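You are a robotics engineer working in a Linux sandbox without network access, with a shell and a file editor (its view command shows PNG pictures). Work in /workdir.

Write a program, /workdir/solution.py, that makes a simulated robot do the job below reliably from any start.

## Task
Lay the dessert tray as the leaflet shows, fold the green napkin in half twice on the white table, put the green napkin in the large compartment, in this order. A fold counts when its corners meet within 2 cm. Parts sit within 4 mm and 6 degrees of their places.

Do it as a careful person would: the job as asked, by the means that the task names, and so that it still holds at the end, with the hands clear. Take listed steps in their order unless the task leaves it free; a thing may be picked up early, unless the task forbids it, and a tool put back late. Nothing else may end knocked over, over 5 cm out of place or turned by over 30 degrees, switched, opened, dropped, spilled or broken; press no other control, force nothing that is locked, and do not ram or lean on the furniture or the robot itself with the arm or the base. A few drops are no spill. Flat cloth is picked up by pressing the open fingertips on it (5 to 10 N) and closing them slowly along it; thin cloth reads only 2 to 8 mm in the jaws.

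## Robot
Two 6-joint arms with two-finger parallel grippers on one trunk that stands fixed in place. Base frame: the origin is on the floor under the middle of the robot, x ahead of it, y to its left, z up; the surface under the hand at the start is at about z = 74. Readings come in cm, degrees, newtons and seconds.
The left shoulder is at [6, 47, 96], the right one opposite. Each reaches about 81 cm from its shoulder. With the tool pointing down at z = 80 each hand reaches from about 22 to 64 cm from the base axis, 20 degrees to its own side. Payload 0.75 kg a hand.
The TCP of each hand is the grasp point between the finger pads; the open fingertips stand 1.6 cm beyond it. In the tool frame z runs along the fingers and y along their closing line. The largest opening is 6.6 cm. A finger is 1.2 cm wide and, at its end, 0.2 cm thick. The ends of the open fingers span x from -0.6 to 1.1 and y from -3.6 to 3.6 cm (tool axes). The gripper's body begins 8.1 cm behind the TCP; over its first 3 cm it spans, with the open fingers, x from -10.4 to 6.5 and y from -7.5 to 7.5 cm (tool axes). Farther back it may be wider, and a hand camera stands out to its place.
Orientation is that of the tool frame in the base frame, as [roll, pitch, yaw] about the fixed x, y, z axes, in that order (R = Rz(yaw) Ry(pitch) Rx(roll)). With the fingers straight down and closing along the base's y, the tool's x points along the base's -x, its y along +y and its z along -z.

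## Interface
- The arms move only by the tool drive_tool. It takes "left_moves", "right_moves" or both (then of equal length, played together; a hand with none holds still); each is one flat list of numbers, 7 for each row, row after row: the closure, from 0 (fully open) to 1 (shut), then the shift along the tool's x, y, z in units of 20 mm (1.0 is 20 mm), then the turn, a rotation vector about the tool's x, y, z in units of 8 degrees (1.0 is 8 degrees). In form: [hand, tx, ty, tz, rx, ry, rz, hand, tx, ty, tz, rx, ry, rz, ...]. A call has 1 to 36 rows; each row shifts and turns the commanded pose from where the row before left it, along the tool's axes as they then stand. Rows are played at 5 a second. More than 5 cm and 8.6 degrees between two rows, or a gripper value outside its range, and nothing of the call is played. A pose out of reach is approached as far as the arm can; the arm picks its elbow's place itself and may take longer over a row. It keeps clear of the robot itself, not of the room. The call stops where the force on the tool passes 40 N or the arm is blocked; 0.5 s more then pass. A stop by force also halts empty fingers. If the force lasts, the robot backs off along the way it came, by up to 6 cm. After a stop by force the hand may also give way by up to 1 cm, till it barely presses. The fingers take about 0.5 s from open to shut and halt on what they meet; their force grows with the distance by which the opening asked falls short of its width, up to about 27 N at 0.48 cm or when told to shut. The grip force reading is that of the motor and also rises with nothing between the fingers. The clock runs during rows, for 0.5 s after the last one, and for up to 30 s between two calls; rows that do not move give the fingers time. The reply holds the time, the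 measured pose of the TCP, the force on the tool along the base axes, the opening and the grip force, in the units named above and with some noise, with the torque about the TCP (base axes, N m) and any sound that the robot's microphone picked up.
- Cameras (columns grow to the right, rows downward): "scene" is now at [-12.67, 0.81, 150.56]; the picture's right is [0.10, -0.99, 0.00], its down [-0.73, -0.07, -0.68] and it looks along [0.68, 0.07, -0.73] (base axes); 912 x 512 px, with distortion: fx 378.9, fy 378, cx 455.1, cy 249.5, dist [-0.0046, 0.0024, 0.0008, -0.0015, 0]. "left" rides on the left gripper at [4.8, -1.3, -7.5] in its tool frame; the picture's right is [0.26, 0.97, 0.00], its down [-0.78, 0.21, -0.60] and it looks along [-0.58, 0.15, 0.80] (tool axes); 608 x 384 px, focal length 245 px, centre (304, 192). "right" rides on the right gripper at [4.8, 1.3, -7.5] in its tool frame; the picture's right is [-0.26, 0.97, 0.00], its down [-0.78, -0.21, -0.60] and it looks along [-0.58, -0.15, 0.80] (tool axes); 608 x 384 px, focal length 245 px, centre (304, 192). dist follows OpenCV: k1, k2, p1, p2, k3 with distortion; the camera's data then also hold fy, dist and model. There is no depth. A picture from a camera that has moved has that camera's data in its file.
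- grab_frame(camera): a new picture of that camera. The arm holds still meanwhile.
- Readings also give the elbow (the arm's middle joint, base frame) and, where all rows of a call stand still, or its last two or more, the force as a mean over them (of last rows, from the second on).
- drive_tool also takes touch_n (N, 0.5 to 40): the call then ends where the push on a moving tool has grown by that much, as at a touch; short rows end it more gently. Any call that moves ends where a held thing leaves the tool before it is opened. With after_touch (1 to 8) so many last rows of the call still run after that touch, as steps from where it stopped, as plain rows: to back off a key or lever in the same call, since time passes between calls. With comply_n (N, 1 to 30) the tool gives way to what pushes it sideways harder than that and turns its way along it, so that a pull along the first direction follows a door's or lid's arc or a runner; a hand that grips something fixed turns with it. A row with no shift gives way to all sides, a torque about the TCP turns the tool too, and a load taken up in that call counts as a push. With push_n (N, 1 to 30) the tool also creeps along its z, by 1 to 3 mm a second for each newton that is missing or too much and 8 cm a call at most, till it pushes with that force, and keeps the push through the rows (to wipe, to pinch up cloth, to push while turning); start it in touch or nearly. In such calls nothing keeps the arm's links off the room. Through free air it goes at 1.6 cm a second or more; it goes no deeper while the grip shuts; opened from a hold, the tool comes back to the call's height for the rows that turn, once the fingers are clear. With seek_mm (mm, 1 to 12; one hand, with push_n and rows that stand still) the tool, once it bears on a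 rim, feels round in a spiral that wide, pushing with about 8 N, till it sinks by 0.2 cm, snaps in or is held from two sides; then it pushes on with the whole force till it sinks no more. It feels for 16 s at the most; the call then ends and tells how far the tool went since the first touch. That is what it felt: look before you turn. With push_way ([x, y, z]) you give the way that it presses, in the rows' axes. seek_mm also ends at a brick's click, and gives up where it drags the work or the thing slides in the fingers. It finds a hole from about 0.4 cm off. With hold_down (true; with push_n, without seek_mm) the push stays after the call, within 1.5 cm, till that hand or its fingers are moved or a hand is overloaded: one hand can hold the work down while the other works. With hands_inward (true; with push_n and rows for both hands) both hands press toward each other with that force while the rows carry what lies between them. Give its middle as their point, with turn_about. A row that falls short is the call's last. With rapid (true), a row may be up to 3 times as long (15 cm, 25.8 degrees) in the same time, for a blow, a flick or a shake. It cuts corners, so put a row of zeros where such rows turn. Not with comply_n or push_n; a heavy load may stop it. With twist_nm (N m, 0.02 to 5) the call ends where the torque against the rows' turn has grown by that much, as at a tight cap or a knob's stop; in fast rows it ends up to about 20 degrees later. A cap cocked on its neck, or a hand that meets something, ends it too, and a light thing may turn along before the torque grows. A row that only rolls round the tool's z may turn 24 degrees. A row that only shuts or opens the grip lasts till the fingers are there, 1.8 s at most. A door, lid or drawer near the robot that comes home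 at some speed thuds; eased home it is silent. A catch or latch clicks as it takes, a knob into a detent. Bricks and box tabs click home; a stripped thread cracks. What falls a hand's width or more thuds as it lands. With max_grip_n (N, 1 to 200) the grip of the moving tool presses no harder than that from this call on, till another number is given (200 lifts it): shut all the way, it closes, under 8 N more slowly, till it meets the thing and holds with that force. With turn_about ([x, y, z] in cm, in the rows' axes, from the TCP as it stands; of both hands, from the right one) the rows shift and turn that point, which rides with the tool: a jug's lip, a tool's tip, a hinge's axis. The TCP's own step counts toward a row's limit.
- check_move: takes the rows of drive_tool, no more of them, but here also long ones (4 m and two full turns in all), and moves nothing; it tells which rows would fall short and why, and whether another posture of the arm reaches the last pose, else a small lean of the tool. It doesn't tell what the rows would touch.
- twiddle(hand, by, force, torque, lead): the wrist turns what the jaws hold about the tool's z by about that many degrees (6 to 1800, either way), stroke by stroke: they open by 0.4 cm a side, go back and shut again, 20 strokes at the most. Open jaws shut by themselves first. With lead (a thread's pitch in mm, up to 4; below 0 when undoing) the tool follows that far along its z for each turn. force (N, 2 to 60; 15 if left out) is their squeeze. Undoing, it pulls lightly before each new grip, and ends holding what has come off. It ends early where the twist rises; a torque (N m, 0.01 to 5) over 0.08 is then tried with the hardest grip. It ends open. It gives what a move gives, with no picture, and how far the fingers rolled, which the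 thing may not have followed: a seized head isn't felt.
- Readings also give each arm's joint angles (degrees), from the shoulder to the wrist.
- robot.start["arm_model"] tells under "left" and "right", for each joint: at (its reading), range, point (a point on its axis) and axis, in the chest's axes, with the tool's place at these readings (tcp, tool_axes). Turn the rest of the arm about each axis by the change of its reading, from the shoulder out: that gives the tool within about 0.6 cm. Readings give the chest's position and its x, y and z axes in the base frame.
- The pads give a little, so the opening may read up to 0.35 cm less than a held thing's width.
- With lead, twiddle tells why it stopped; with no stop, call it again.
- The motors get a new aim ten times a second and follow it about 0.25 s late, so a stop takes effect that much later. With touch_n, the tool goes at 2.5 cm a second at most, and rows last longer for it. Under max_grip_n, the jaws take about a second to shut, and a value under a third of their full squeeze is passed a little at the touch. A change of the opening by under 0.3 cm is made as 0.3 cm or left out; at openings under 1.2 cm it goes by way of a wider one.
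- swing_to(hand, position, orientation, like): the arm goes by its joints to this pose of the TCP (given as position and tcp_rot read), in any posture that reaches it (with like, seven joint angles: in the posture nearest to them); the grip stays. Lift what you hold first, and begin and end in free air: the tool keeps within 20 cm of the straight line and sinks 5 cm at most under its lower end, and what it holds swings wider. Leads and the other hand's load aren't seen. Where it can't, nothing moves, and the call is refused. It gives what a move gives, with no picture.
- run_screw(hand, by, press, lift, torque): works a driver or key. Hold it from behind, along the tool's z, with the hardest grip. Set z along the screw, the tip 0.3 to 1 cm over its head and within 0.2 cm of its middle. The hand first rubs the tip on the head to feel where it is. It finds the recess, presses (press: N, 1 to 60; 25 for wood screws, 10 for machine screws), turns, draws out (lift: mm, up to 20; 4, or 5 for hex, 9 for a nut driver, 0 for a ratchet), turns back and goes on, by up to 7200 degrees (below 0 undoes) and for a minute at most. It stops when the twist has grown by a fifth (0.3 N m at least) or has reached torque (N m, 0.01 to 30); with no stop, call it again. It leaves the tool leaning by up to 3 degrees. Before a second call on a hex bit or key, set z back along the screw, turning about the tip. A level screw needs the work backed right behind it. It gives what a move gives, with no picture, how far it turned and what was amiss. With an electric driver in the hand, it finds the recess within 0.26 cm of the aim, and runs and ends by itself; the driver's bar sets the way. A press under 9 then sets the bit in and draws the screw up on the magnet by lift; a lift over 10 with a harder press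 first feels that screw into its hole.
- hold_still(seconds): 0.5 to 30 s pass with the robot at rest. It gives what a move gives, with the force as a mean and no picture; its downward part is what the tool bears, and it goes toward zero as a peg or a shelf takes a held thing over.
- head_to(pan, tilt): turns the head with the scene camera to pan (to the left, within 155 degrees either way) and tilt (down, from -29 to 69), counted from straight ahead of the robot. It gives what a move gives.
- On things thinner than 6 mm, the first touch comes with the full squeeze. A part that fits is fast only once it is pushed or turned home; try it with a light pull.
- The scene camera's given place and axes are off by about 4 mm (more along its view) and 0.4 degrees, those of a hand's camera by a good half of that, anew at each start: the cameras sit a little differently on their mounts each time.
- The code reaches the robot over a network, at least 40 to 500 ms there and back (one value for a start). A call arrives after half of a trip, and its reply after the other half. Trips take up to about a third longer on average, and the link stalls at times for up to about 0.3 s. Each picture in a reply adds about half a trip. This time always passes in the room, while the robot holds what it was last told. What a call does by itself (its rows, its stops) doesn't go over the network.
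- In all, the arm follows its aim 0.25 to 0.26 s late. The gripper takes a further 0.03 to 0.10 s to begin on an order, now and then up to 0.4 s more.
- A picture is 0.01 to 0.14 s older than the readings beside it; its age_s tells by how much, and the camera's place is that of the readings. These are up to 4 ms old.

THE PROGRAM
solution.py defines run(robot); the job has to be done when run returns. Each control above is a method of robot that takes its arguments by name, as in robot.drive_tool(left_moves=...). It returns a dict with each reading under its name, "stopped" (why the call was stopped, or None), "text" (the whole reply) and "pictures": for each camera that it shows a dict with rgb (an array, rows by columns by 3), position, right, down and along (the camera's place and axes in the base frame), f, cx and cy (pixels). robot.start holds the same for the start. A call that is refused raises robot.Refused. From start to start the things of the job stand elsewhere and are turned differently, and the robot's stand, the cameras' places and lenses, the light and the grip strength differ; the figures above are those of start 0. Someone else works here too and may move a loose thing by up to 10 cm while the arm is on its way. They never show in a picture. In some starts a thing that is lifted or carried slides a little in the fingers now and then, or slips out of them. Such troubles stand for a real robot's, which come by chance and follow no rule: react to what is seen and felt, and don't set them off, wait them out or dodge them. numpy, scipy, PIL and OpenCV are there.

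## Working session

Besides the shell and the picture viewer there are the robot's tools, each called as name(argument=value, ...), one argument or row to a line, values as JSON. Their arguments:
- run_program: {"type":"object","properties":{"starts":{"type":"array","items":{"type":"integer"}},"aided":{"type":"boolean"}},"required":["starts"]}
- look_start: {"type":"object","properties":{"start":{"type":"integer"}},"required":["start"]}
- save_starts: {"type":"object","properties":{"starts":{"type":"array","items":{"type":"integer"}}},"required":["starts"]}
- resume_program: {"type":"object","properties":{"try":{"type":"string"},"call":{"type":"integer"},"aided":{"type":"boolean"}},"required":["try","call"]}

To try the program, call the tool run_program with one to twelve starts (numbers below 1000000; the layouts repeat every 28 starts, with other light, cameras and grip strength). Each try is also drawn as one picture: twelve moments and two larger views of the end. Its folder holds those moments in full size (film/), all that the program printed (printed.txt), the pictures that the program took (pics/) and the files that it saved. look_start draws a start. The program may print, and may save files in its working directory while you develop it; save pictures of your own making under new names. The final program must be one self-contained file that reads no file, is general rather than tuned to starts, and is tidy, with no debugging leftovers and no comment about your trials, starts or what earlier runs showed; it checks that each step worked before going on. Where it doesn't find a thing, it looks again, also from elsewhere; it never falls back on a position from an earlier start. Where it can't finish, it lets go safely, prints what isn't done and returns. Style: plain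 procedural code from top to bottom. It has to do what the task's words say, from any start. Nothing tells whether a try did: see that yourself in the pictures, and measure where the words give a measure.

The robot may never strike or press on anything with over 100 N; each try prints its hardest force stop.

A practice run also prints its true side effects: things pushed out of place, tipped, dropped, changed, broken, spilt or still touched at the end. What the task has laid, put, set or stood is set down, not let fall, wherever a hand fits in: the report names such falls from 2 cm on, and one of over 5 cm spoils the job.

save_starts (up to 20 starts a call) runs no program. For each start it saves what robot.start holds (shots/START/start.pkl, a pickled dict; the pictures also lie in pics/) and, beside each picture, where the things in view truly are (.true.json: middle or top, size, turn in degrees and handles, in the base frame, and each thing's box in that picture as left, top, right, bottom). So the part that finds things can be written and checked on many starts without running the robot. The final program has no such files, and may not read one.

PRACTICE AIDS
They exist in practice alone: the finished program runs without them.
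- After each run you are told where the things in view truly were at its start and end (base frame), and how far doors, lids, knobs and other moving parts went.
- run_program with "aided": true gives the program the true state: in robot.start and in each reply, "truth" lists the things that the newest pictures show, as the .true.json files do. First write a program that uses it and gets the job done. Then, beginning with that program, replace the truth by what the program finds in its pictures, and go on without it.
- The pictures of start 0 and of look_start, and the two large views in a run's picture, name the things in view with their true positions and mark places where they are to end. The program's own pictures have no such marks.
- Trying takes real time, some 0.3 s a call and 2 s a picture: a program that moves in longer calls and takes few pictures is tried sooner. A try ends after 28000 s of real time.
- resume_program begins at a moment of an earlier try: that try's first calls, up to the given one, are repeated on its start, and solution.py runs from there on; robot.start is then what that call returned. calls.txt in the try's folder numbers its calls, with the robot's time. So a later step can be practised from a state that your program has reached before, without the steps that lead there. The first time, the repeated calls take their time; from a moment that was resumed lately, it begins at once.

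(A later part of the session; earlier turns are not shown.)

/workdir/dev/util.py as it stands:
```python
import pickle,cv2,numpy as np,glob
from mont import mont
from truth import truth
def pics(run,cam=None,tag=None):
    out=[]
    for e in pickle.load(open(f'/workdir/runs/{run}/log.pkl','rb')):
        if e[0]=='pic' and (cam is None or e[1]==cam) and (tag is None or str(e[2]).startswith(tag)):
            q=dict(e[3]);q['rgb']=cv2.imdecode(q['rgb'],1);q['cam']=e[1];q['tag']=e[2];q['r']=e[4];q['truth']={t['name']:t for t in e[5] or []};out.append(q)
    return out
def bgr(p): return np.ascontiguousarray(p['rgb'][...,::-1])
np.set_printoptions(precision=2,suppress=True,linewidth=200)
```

View /workdir/dev/a.png

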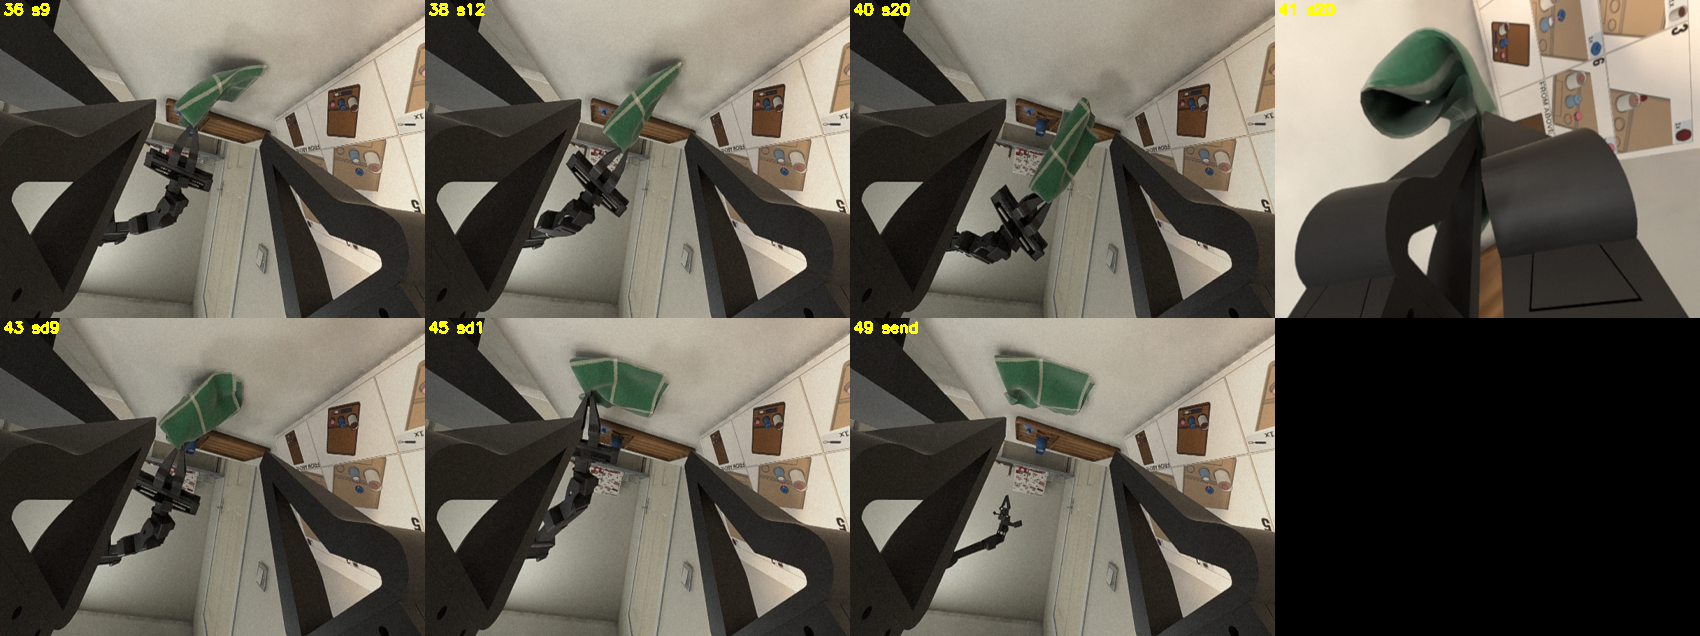

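```bash
cd /workdir/dev; cat sv2.py; for r in ../runs/030_*; do echo $r $(grep -E "CHECKPOINT spread|GAPS fold1|cleared|Unfinished:" $r/out.txt | cut -c1-60); done; python sv2.py state 0 9 030_start0 030_start12 030_start13 030_start2 030_start23 030_start3 030_start4 030_start7
```

```text
"""sv2.py tags first count runs...: one row of small scene crops per run"""
from util import *
import sys
tags=sys.argv[1].split(',');a,n=int(sys.argv[2]),int(sys.argv[3]);ims=[];w=min(1900//n,420);h=w*3//4
for pat in sys.argv[4:]:
  for d in sorted(glob.glob(f'/workdir/runs/{pat}' if 'start' in pat else f'/workdir/runs/{pat}*')):
    run=d.split('/')[-1]
    P=[p for p in pics(run) if p['cam']=='scene' and any(str(p['tag']).startswith(t) for t in tags)]
    P=P[a:][:n]
    row=[cv2.putText(cv2.resize(bgr(p)[180:390,270:550],(w,h),interpolation=cv2.INTER_CUBIC),f"{run[9:]}:{p['n']} {p['tag']}",(3,14),0,.5,(0,255,255),2) for p in P]
    ims+=row+[np.zeros((h,w,3),np.uint8)]*(n-len(row))
mont(ims,n,'a.png')
../runs/030_start0 44 cleared 148.3 156.97 89 CHECKPOINT spread 278.6 113 GAPS fold1 [ 0.8 33.1 0.5 33.1 33. 33.2]
../runs/030_start12 28 cleared 80.8 90.08 125 CHECKPOINT spread 312.6 153 GAPS fold1 [ 3.7 32.5 2.1 33.4 31.3 34.6]
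../runs/030_start13 45 cleared 104.5 115.78 Unfinished: the napkin could not be spread out
../runs/030_start2 32 cleared 76.5 86.46 Unfinished: the napkin could not be spread out
../runs/030_start23 38 cleared 106.1 114.45 141 CHECKPOINT spread 354.0 163 GAPS fold1 [32.9 4.1 33.4 1.2 34.6 31.7]
../runs/030_start3 44 cleared 119.5 131.91 128 CHECKPOINT spread 319.9 162 GAPS fold1 [ 1.4 32.7 3. 32.7 33.6 31.8]
../runs/030_start4 54 cleared 144.3 163.78 151 CHECKPOINT spread 382.9 156 GAPS fold1 [33.5 23. 33.3 24. 41. 40.7]
../runs/030_start7 51 cleared 134.4 147.11 Unfinished: the napkin could not be spread out
```

View /workdir/dev/a.png

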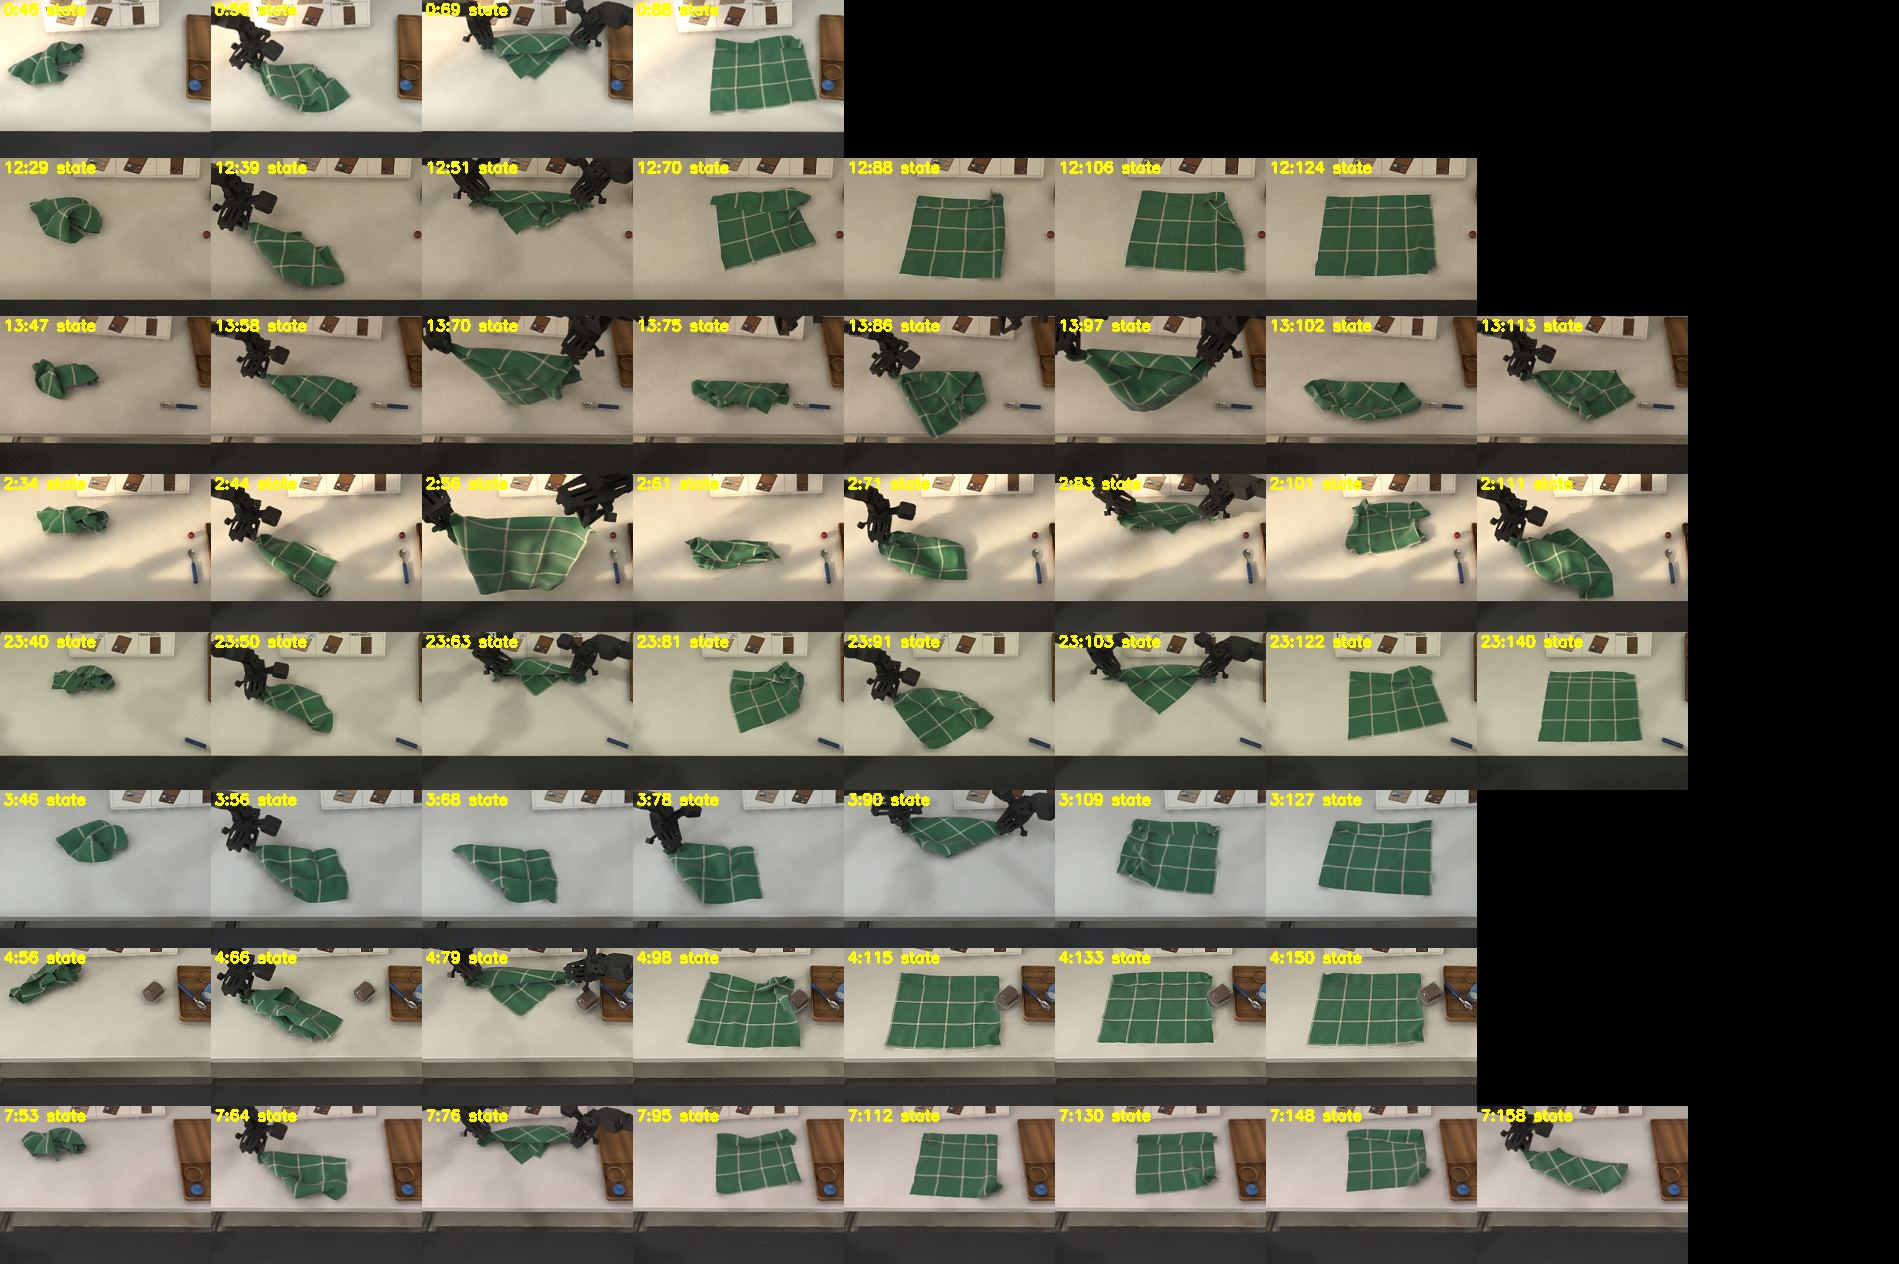

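```bash
cd /workdir/dev; for s in 0 12 23 3; do echo == $s; tac ../runs/030_start$s/out.txt | sed '/STRIPE/q' | tac | sed '/GAPS fold1/q' | grep -E "STRIPE|press|shut|fpre|fhang|fdown" | cut -c1-170; done; python sv2.py fpre,fheld,fhang,fdown,fold1 0 5 030_start12 030_start23 030_start3
```

```text
== 0
88 STRIPE 31.39 0.67 [16.5  11.25 16.25 13.5 ] 97.7
93 fpre  along [ 16.4  -4.2 -10.2  16.2] aside [ 16.3  14.5 -15.  -16.4] z [0.4 1.7 0.2 0.7] 5.4 5.37 28.99
101 press right lean 16 f 9.3 [ 0.2  -0.33 -0.2 ]
101 press left lean 8 f 6.7 [ 0.31  0.35 -0.09]
102 shut right 0.27 [ 0.44 -0.52 -0.21]
102 shut left 0.21 [ 0.43  0.52 -0.14]
106 fhang  along [-0.   1.3  2.3  0.5] aside [-16.6 -17.   15.8  15.9] z [2.8 3.  3.1 2.4] 0.21 0.24 29.72
108 fdown  along [14.5 15.5 14.8 15.1] aside [-16.8 -16.8  16.3  16.4] z [0.1 0.1 0.5 0.1] 0.21 0.24 30.07
== 12
124 STRIPE 32.11 0.48 [16.  12.5 16.  12. ] 91.34
129 fpre  along [-6.7 14.8 15.7 -7.1] aside [ 16.7  15.6 -15.7 -16. ] z [0.2 2.  0.1 0.2] 5.39 5.37 29.99
141 press right lean 16 f 6.4 [ 0.17 -0.28 -0.09]
141 press left lean 0 f 12.0 [-0.13  0.07  0.06]
142 shut right 0.18 [ 0.23 -0.35 -0.13]
142 shut left 0.68 [-0.09  0.12  0.07]
146 fhang  along [3.3 0.5 0.3 2.2] aside [-16.3 -16.9  14.4  16.4] z [1.4 5.1 2.4 2.8] 0.2 0.18 29.65
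148 fdown  along [17.2 13.7 14.6 15. ] aside [-16.3 -17.6  14.9  17. ] z [0.4 0.1 0.1 0.1] 0.2 0.18 29.93
== 23
140 STRIPE 32.35 0.25 [16.5  12.75 16.5  13.25] 90.0
145 fpre  along [ -8.6 -10.3  16.1  15.4] aside [ 15.6 -17.  -16.4  16.7] z [0.6 0.4 0.1 0.1] 5.4 5.36 29.8
151 press right lean 16 f 6.3 [ 0.02  0.04 -0.26]
151 press left lean 0 f 8.5 [0.08 0.15 0.03]
152 shut right 0.36 [ 0.07 -0.05 -0.28]
152 shut left 0.18 [0.35 0.38 0.01]
156 fhang  along [3.7 1.9 1.6 0.7] aside [-16.9  15.6  17.4 -16. ] z [3.4 0.6 3.6 2.5] 0.18 0.18 29.51
158 fdown  along [14.8 16.8 13.2 14.7] aside [-17.4  15.4  17.3 -16.2] z [0.4 0.1 0.2 0.1] 0.18 0.18 30.1
== 3
127 STRIPE 32.18 0.36 [16.25 13.   15.75 11.  ] 86.03
132 fpre  along [-9.5 15.9 15.2 -5.3] aside [ 16.5  16.7 -15.7 -14.3] z [0.4 0.2 1.2 0.3] 5.4 5.37 30.21
150 press right lean 24 f 5.8 [-0.06 -0.11 -0.08]
150 press left lean 8 f 5.2 [0.16 0.26 0.17]
151 shut right 1.08 [-0.04 -0.12 -0.09]
151 shut left 0.19 [0.23 0.42 0.15]
155 fhang  along [ 0.6 -0.8  0.7  3.9] aside [-16.5 -16.5  16.3  15.4] z [2.3 3.3 4.9 4.2] 0.19 1.05 29.94
157 fdown  along [14.7 13.7 11.6 14.3] aside [-16.6 -15.8  16.9  16.1] z [0.1 0.1 0.1 1.4] 0.19 1.05 29.91
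```

View /workdir/dev/a.png

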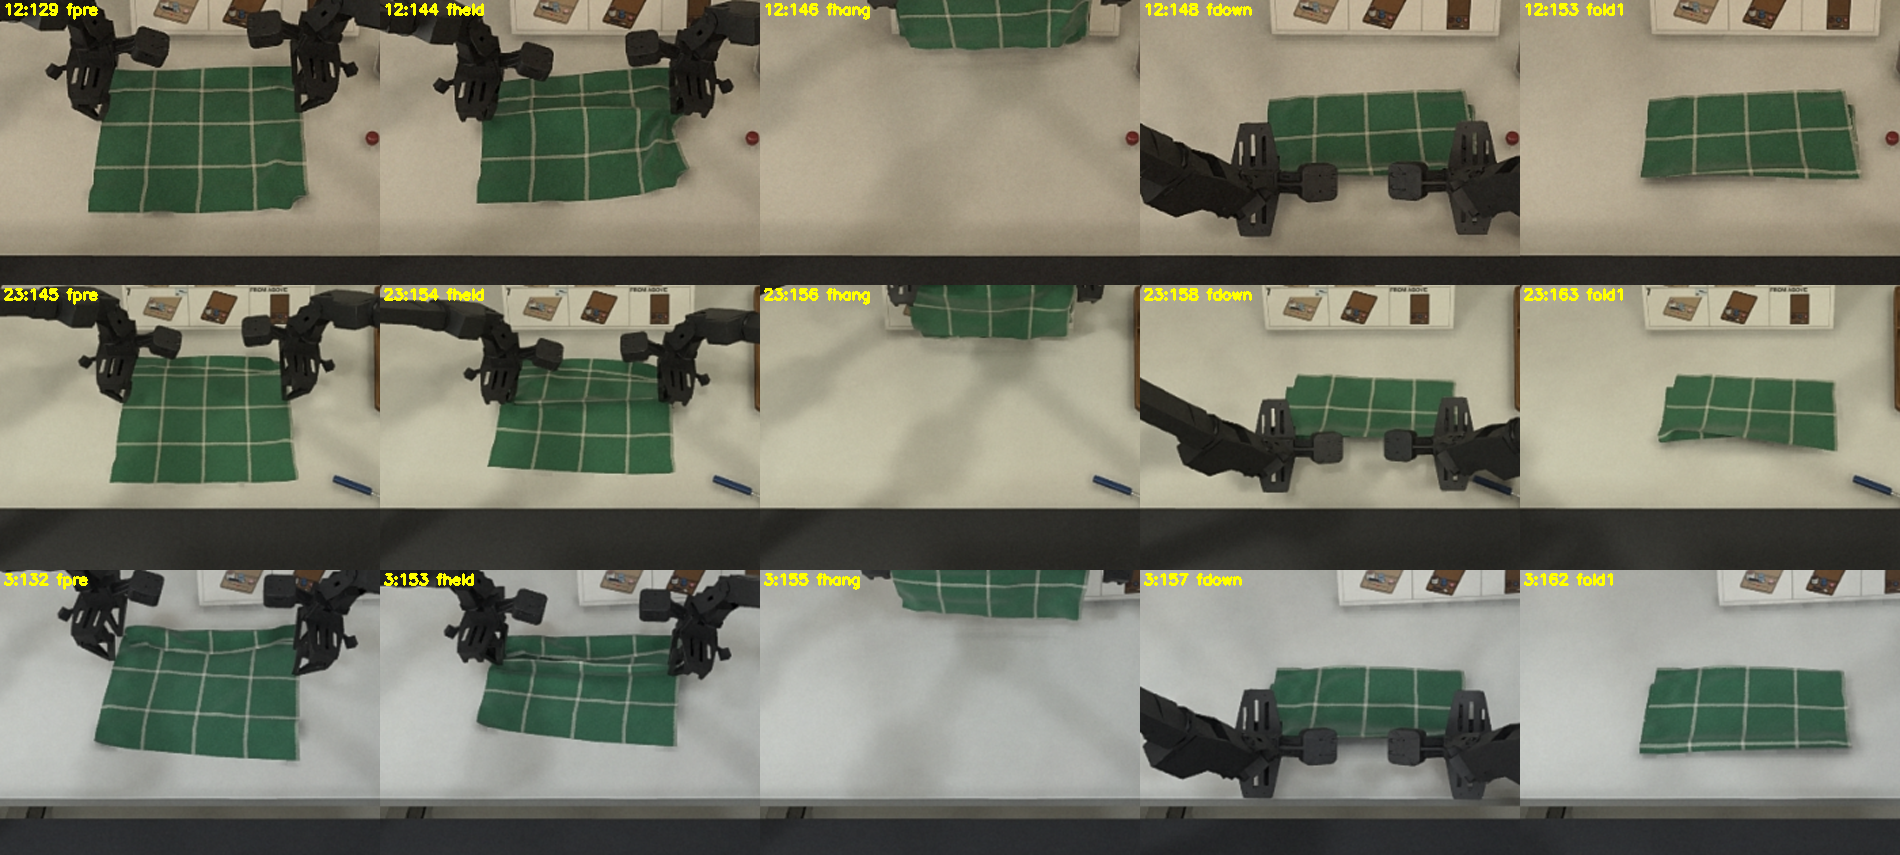

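```bash
cd /workdir/dev; ls -la; wc -l *.py; ls /workdir | head -30; nproc
```

```text
total 15872
drwxr-xr-x 5 agent agent    4096 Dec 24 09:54 .
drwxr-xr-x 7 agent agent    4096 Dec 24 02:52 ..
drwxr-xr-x 2 agent agent    4096 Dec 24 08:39 __pycache__
-rw-r--r-- 1 agent agent 1918086 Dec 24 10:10 a.png
-rw-r--r-- 1 agent agent 2528479 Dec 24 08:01 b.png
-rw-r--r-- 1 agent agent  652618 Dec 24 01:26 c.png
drwxr-xr-x 2 agent agent    4096 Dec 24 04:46 cal
-rw-r--r-- 1 agent agent   47173 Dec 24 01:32 cal.pkl
-rw-r--r-- 1 agent agent    6688 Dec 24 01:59 cal6.pkl
-rw-r--r-- 1 agent agent 1676230 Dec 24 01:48 cal7.pkl
drwxr-xr-x 2 agent agent    4096 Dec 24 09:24 ck
-rw-r--r-- 1 agent agent     199 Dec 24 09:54 cl.py
-rw-r--r-- 1 agent agent    1332 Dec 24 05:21 cv.py
-rw-r--r-- 1 agent agent    2218 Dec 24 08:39 devrun.py
-rw-r--r-- 1 agent agent     869 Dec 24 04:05 e.py
-rw-r--r-- 1 agent agent    1016 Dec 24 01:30 fit0.py
-rw-r--r-- 1 agent agent    5272 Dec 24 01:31 fit1.py
-rw-r--r-- 1 agent agent    1495 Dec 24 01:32 fit2.py
-rw-r--r-- 1 agent agent     630 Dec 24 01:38 fit3.py
-rw-r--r-- 1 agent agent    1498 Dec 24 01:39 fit4.py
-rw-r--r-- 1 agent agent    1510 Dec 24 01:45 fit5.py
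-rw-r--r-- 1 agent agent    1495 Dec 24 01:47 fit6.py
-rw-r--r-- 1 agent agent     788 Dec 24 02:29 fr.py
-rw-r--r-- 1 agent agent     850 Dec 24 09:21 last.py
-rw-r--r-- 1 agent agent    1459 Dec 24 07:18 lay28.py
-rw-r--r-- 1 agent agent     652 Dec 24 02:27 lg.py
-rw-r--r-- 1 agent agent    3070 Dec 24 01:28 lib0.py
-rw-r--r-- 1 agent agent 2142613 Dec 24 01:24 m0.png
-rw-r--r-- 1 agent agent 2258915 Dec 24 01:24 m1.png
-rw-r--r-- 1 agent agent 2261973 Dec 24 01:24 m2.png
-rw-r--r-- 1 agent agent 2269990 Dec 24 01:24 m3.png
-rw-r--r-- 1 agent agent    1751 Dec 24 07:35 mock.py
-rw-r--r-- 1 agent agent     320 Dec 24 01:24 mont.py
-rw-r--r-- 1 agent agent     512 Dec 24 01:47 off.py
-rw-r--r-- 1 agent agent   10885 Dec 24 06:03 old5a.txt
-rw-r--r-- 1 agent agent   15773 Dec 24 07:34 old5b.txt
-rw-r--r-- 1 agent agent   10781 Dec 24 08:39 p1_arm.py
-rw-r--r-- 1 agent agent   12680 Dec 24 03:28 p2_see.py
-rw-r--r-- 1 agent agent   18245 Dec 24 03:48 p3_parts.py
-rw-r--r-- 1 agent agent   26275 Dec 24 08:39 p4_lay.py
-rw-r--r-- 1 agent agent   19774 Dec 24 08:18 p5_cloth.py
-rw-r--r-- 1 agent agent     663 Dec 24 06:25 pv.py
-rw-r--r-- 1 agent agent     284 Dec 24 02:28 rep.py
-rwxr-xr-x 1 agent agent     343 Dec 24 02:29 res.sh
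-rw-r--r-- 1 agent agent    1110 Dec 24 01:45 sr.py
-rw-r--r-- 1 agent agent     800 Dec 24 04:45 sv.py
-rw-r--r-- 1 agent agent     715 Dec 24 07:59 sv2.py
-rw-r--r-- 1 agent agent    1683 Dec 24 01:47 t1.py
-rw-r--r-- 1 agent agent    1086 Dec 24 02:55 t10.py
-rw-r--r-- 1 agent agent    1056 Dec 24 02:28 t11.py
-rw-r--r-- 1 agent agent     593 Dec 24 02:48 t12.py
-rw-r--r-- 1 agent agent    1168 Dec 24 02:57 t13.py
-rw-r--r-- 1 agent agent    1117 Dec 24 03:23 t14.py
-rw-r--r-- 1 agent agent    1401 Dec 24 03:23 t15.py
-rw-r--r-- 1 agent agent     519 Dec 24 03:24 t16.py
-rw-r--r-- 1 agent agent    1076 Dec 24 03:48 t17.py
-rw-r--r-- 1 agent agent    1145 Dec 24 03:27 t18.py
-rw-r--r-- 1 agent agent    1153 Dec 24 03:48 t19.py
-rw-r--r-- 1 agent agent    1645 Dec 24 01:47 t2.py
-rw-r--r-- 1 agent agent     776 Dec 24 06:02 t20.py
-rw-r--r-- 1 agent agent     428 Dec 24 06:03 t21.py
-rw-r--r-- 1 agent agent     284 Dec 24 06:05 t22.py
-rw-r--r-- 1 agent agent     317 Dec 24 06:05 t23.py
-rw-r--r-- 1 agent agent     575 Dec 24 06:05 t24.py
-rw-r--r-- 1 agent agent     352 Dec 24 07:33 t25.py
-rw-r--r-- 1 agent agent    1184 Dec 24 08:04 t26.py
-rw-r--r-- 1 agent agent    1682 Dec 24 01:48 t3.py
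-rw-r--r-- 1 agent agent    1151 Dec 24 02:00 t4.py
-rw-r--r-- 1 agent agent     651 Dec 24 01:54 t5.py
-rw-r--r-- 1 agent agent    1088 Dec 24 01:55 t6.py
-rw-r--r-- 1 agent agent    1408 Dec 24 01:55 t7.py
-rw-r--r-- 1 agent agent     766 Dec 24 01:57 t8.py
-rw-r--r-- 1 agent agent     450 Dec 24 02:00 t9.py
-rw-r--r-- 1 agent agent    1229 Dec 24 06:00 top.py
-rw-r--r-- 1 agent agent     246 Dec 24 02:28 tr.py
-rw-r--r-- 1 agent agent     879 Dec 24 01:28 truth.py
-rw-r--r-- 1 agent agent     862 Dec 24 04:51 use.py
-rw-r--r-- 1 agent agent     590 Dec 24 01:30 util.py
-rw-r--r-- 1 agent agent     886 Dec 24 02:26 v.py
-rw-r--r-- 1 agent agent    2603 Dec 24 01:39 x1.py
-rw-r--r-- 1 agent agent    2249 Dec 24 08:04 x10.py
-rw-r--r-- 1 agent agent    1487 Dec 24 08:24 x11.py
-rw-r--r-- 1 agent agent    2289 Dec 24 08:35 x12.py
-rw-r--r-- 1 agent agent     883 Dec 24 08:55 x13.py
-rw-r--r-- 1 agent agent    3172 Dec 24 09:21 x14.py
-rw-r--r-- 1 agent agent    1930 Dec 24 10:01 x15.py
-rw-r--r-- 1 agent agent     753 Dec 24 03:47 x2.py
-rw-r--r-- 1 agent agent     783 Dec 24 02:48 x3.py
-rw-r--r-- 1 agent agent    3943 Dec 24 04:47 x4.py
-rw-r--r-- 1 agent agent    2546 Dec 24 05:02 x5.py
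-rw-r--r-- 1 agent agent    3064 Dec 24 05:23 x6.py
-rw-r--r-- 1 agent agent    1383 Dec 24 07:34 x7.py
-rw-r--r-- 1 agent agent    5052 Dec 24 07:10 x8.py
-rw-r--r-- 1 agent agent    3306 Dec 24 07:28 x9.py
-rw-r--r-- 1 agent agent    2697 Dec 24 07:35 xc.py
-rw-r--r-- 1 agent agent     716 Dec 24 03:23 zj.py
-rw-r--r-- 1 agent agent     697 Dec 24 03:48 zm.py
     4 cl.py
    22 cv.py
    36 devrun.py
    14 e.py
    24 fit0.py
    83 fit1.py
    25 fit2.py
    13 fit3.py
    25 fit4.py
    21 fit5.py
    25 fit6.py
    15 fr.py
     9 last.py
    19 lay28.py
    13 lg.py
    62 lib0.py
    25 mock.py
     8 mont.py
     9 off.py
   262 p1_arm.py
   263 p2_see.py
   338 p3_parts.py
   542 p4_lay.py
   371 p5_cloth.py
    13 pv.py
     8 rep.py
    15 sr.py
    15 sv.py
    12 sv2.py
    21 t1.py
    17 t10.py
    18 t11.py
    12 t12.py
    20 t13.py
    17 t14.py
    22 t15.py
    10 t16.py
    21 t17.py
    21 t18.py
    16 t19.py
    23 t2.py
    10 t20.py
     6 t21.py
     5 t22.py
     5 t23.py
     8 t24.py
    10 t25.py
    14 t26.py
    26 t3.py
    14 t4.py
    13 t5.py
    19 t6.py
    25 t7.py
    14 t8.py
     8 t9.py
    18 top.py
     9 tr.py
    14 truth.py
    12 use.py
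    11 util.py
    17 v.py
    41 x1.py
    34 x10.py
    23 x11.py
    28 x12.py
    13 x13.py
    41 x14.py
    30 x15.py
    15 x2.py
    18 x3.py
    70 x4.py
    36 x5.py
    47 x6.py
    20 x7.py
    74 x8.py
    40 x9.py
    41 xc.py
    14 zj.py
    12 zm.py
  3364 total
dev
pics
runs
shots
solution.py
start0
2
```

```bash
cd /workdir/dev; cat p1_arm.py
```

```text
"""Lay the dessert tray, fold the napkin in half twice and put it in the large compartment.

Lengths are in cm and angles in degrees; places are in the base frame unless said otherwise.
"""
import itertools

import cv2
import numpy as np
from scipy import ndimage
from scipy.optimize import least_squares
from scipy.spatial.transform import Rotation

TABLE = 74.0                                    # height of the table top
TIP = 1.6                                       # fingertips beyond the TCP
OPENING = 6.6
SIDE = {"left": 1, "right": -1}
UP = np.array([0.0, 0.0, 1.0])
FLANGE = np.array([[0.0, 0, 1], [0, 1, 0], [-1, 0, 0]])     # tool axes in the last link
# Usual size of an arm's errors: joint offsets, camera shift and turn, base shift and tilt, link lengths.
ARM_ERRORS = np.array([0.8, 0.3, 0.3, 3, 1.5, 3] + [0.2] * 3 + [0.25] * 3 + [0.4, 0.4, 0.2, 0.35, 0.35, 0.15, 0.15])
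JOINT_RANGES = np.array([[-170, -100, 13, -135, 7, -171], [170, 69.5, 175, 135, 124, 171]])
NO_ERROR = np.zeros(19)

S = {}                                          # all that is known about the robot and the room


class Unfinished(Exception):
    """A step of the job that could not be done."""


# ---------------------------------------------------------------- geometry

def rot_x(a):
    c, s = np.cos(np.radians(a)), np.sin(np.radians(a))
    return np.array([[1, 0, 0], [0, c, -s], [0, s, c]])


def rot_y(a):
    c, s = np.cos(np.radians(a)), np.sin(np.radians(a))
    return np.array([[c, 0, s], [0, 1, 0], [-s, 0, c]])


def rot_z(a):
    c, s = np.cos(np.radians(a)), np.sin(np.radians(a))
    return np.array([[c, -s, 0], [s, c, 0], [0, 0, 1]])


def rot_vec(v):
    return cv2.Rodrigues(np.radians(np.asarray(v, float)))[0]


def turn_of(R):
    return Rotation.from_matrix(R).as_rotvec(degrees=True)


def norm(v):
    return np.linalg.norm(v, axis=-1)


def unit(v):
    return v / np.maximum(norm(v), 1e-9)[..., None]


def wrap(a, period=360):
    return (a + period / 2) % period - period / 2


def heading(v):
    return np.degrees(np.arctan2(v[1], v[0]))


def at(place, z):
    return np.array([place[0], place[1], z], float)


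# ---------------------------------------------------------------- the arms

def shoulder(hand):
    return np.array([6.0, 47.0 * SIDE[hand], 96.0])


def bearing(hand, place):
    return heading(at(place, 0) - shoulder(hand))


def tool_axes(yaw, lean=0.0, toward=None):
    """Fingers down and camera facing yaw; then the fingers swing by lean, by default toward yaw."""
    toward = yaw if toward is None else toward
    return rot_z(toward) @ rot_y(-lean) @ rot_z(yaw - toward) @ np.diag([-1.0, 1, -1])


def forward(hand, q, error=NO_ERROR):
    """The tool's pose at these joint angles, on an arm that is built with these errors."""
    q = q + error[:6]
    upper = rot_x(error[15]) @ rot_y(error[16]) @ rot_z(q[0]) @ rot_y(q[1])
    fore = upper @ rot_y(q[2] - 90)
    R = fore @ rot_x(q[3]) @ rot_y(q[4]) @ rot_x(q[5]) @ FLANGE
    wrist = shoulder(hand) + error[12:15] + upper @ [6, 0, 30 + error[17]] + (30 + error[18]) * fore[:, 0]
    return wrist + 20 * R[:, 2], R


def inverse(hand, p, R):
    """Joint angles for a pose; beyond the reach, those of the stretched arm."""
    wrist = p - 20 * R[:, 2] - shoulder(hand)
    upper, crank = np.hypot(30, 6), np.degrees(np.arctan2(6, 30))
    d = np.clip(norm(wrist), 5, upper + 29.999)
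    rise = np.degrees(np.arcsin(wrist[2] / norm(wrist)))
    a = np.degrees(np.arccos((upper ** 2 + d * d - 900) / (2 * upper * d)))
    b = np.degrees(np.arccos((900 + d * d - upper ** 2) / (60 * d)))
    M = (rot_z(heading(wrist)) @ rot_y(b - rise)).T @ R @ FLANGE.T
    last = np.degrees([np.arctan2(M[1, 0], -M[2, 0]), np.arccos(np.clip(M[0, 0], -1, 1)),
                       np.arctan2(M[0, 1], M[0, 2])])
    return np.array([heading(wrist), 90 - rise - a - crank, a + b + crank, *last])


def ease(hand, p, R):
    """Degrees left to the nearest joint limit or stretched posture; below 0 the pose is unusable."""
    q = inverse(hand, p, R)
    return min(67.5 - q[1], q[1] + 70, q[2] - 44, 165 - q[2], 120 - abs(q[3]),
               q[4] - 10, 120 - q[4], 168 - abs(q[5]))


def read_joints(hand):
    R = Rotation.from_euler("xyz", S["reply"][hand + "_tcp_rot"], degrees=True).as_matrix()
    return inverse(hand, np.array(S["reply"][hand + "_position"], float), R)


def tcp(hand):
    """The true pose of the tool: the readings, corrected by the errors that the calibration found."""
    return forward(hand, read_joints(hand), S["error"][hand])


def joints_for(hand, p, R):
    """What the joints read when the tool truly has this pose."""
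    plain = inverse(hand, p, R)
    q = plain - S["error"][hand][:6]
    return q + plain - inverse(hand, *forward(hand, q, S["error"][hand]))


def width(hand):
    return S["reply"][hand + "_gripper_width"]


def drive(rows, **options):
    """Play rows for one or both hands; returns why the robot stopped, or None."""
    for first in range(0, len(next(iter(rows.values()))), 36):
        moves = {hand + "_moves": [float(v) for row in rows[hand][first:first + 36] for v in row]
                 for hand in rows}
        S["reply"] = S["robot"].drive_tool(**moves, **options)
        if S["reply"]["stopped"] or "out of reach" in S["reply"]["text"]:
            for hand in rows:
                S["lead"][hand] = np.zeros(6)
            return S["reply"]["stopped"] or "out of reach"
    return None


def command_for(q, lead):
    """The command under which the soft joints rest at q, each having last moved in the sense of lead."""
    fore = np.sin(np.radians(q[1] + q[2]))
    load = 0.37 * np.sin(np.radians(q[1] + 11)) + 0.36 * fore
    friction = np.array([0.13, 0.52 + 0.9 * load, 0.35, 0.12, 0.15, 0.18])
    return q + lead * friction - np.array([0, 1.9 * load, 0.4 * fore, 0, 0, 0])


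def follow(paths, rest=0, spread=1, **options):
    """Take each hand through its list of poses, with at least spread rows from one to the next."""
    commands = {}
    for hand, poses in paths.items():
        q, lead = read_joints(hand), S["lead"][hand]
        commands[hand] = [command_for(q, lead)]
        for p, R in poses:
            goal = joints_for(hand, p, R)
            wrist = q[3:] if abs(goal[3]) > 135 else q[3:] + wrap(goal[3:] - q[3:])
            goal = np.clip(np.r_[goal[:3], wrist], *JOINT_RANGES)
            moving = abs(goal - q) > [0.05, 0.07, 0.08, 0.15, 0.15, 0.3]
            lead, q = np.where(moving, np.sign(goal - q), lead), np.where(moving, goal, q)
            commands[hand].append(command_for(q, lead))
        S["lead"][hand] = lead
    rows = {hand: [] for hand in paths}
    for k in range(len(next(iter(paths.values())))):
        for pieces in itertools.count(spread):
            new = {}
            for hand in paths:
                poses = [forward(hand, q) for q in np.linspace(*commands[hand][k:k + 2], pieces + 1)]
                new[hand] = [np.r_[S["closure"][hand], R0.T @ (p1 - p0) / 2, turn_of(R0.T @ R1) / 8]
                             for (p0, R0), (p1, R1) in zip(poses, poses[1:])]
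            if all(norm(row[1:4]) < 2.45 and norm(row[4:]) < 1.06 for hand in new for row in new[hand]):
                break
        for hand in paths:
            rows[hand] += new[hand]
    for hand in paths:
        rows[hand] += [[S["closure"][hand], 0, 0, 0, 0, 0, 0]] * rest
    return drive(rows, **options)


def move(goals, step=3.0, rest=0, **options):
    """Take each hand along straight lines through its waypoints, in step with the other hand."""
    paths = {hand: [tcp(hand)] for hand in goals}
    for k in range(len(next(iter(goals.values())))):
        legs = {hand: (goals[hand][k][0] - paths[hand][-1][0],
                       turn_of(paths[hand][-1][1].T @ goals[hand][k][1])) for hand in goals}
        n = int(np.ceil(max(max(norm(shift) / step, norm(turn) / 7.5, 0.5) for shift, turn in legs.values())))
        for hand, (shift, turn) in legs.items():
            p, R = paths[hand][-1]
            paths[hand] += [(p + shift * i / n, R @ rot_vec(turn * i / n)) for i in range(1, n + 1)]
    return follow({hand: path[1:] for hand, path in paths.items()}, rest, **options)


def settle(hand, goal, axis=None, point=(0, 0, 0), within=0.06, press=0.65):
    """Creep a point of the tool forward along the axis onto the goal, or till it bears on something.

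    Sideways it is steered by the wrist alone, whose joints stick the least. Returns how far it stays short.
    """
    asked, first = 0.0, None
    for _ in range(16):
        p, R = tcp(hand)
        ahead = R[:, 2] if axis is None else axis
        x, y, short = np.linalg.solve(np.column_stack([R[:, 0], R[:, 1], ahead]), goal - p - R @ point)
        first = short if first is None else first
        strain, aside = asked - (first - short), np.hypot(x, y)
        if strain > (press if short > 0.22 else 0.3) or short < 0.08 and aside < within:
            break
        step = np.clip(short, 0, 0.3) * (aside < max(2 * within, 0.3 * short))
        x, y = np.array([x, y]) * min(0.85, 0.4 / max(aside, 0.1))
        asked += step
        if drive({hand: [np.r_[S["closure"][hand], (step * ahead @ R + [x, y, 0]) / 2, np.degrees([-y, x, 0]) / 160]]}):
            return short
    if strain > 0.25:
        drive({hand: [np.r_[S["closure"][hand], (0.15 - strain) * ahead @ R / 2, 0, 0, 0]]})
    return short


def way(hand, p, R, count=4):
    """Waypoints to a pose, along which the wrist rolls the way round that its joint allows."""
    p0, R0 = tcp(hand)
    roll0, roll1 = inverse(hand, p0, R0)[5], inverse(hand, p, R)[5]
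    swing = turn_of((R0 @ rot_z(-roll0)).T @ R @ rot_z(-roll1))
    return [(p0 + t * (p - p0), R0 @ rot_z(-roll0) @ rot_vec(t * swing) @ rot_z(roll0 + t * (roll1 - roll0)))
            for t in np.arange(1, count + 1) / count]


def set_jaws(hands, opening, steps=1, **options):
    rows = {}
    for hand in hands:
        closures = np.linspace(S["closure"][hand], np.clip(1 - opening / OPENING, 0, 1), steps + 1)[1:]
        rows[hand] = [[c, 0, 0, 0, 0, 0, 0] for c in closures]
        S["closure"][hand] = closures[-1]
    return drive(rows, **options)


def park(*hands):
    """Lift the hands and take them to their own sides, out of the scene camera's view of the work."""
    for attempt in range(5):
        goals = {}
        for hand in hands:
            p, R = tcp(hand)
            home, aside = np.array([27.0, 67.0 * SIDE[hand], 100.0]), p + attempt * np.array([0, 4 * SIDE[hand], 0])
            if norm(p - home) > 3:
                goals[hand] = [(at(q, max(q[2], 95.0)), Q) for q, Q in [(aside, R)] + way(hand, home, tool_axes(0))]
        if not goals or not move(goals, step=4.0):
            return
    raise Unfinished("an arm is blocked")
```

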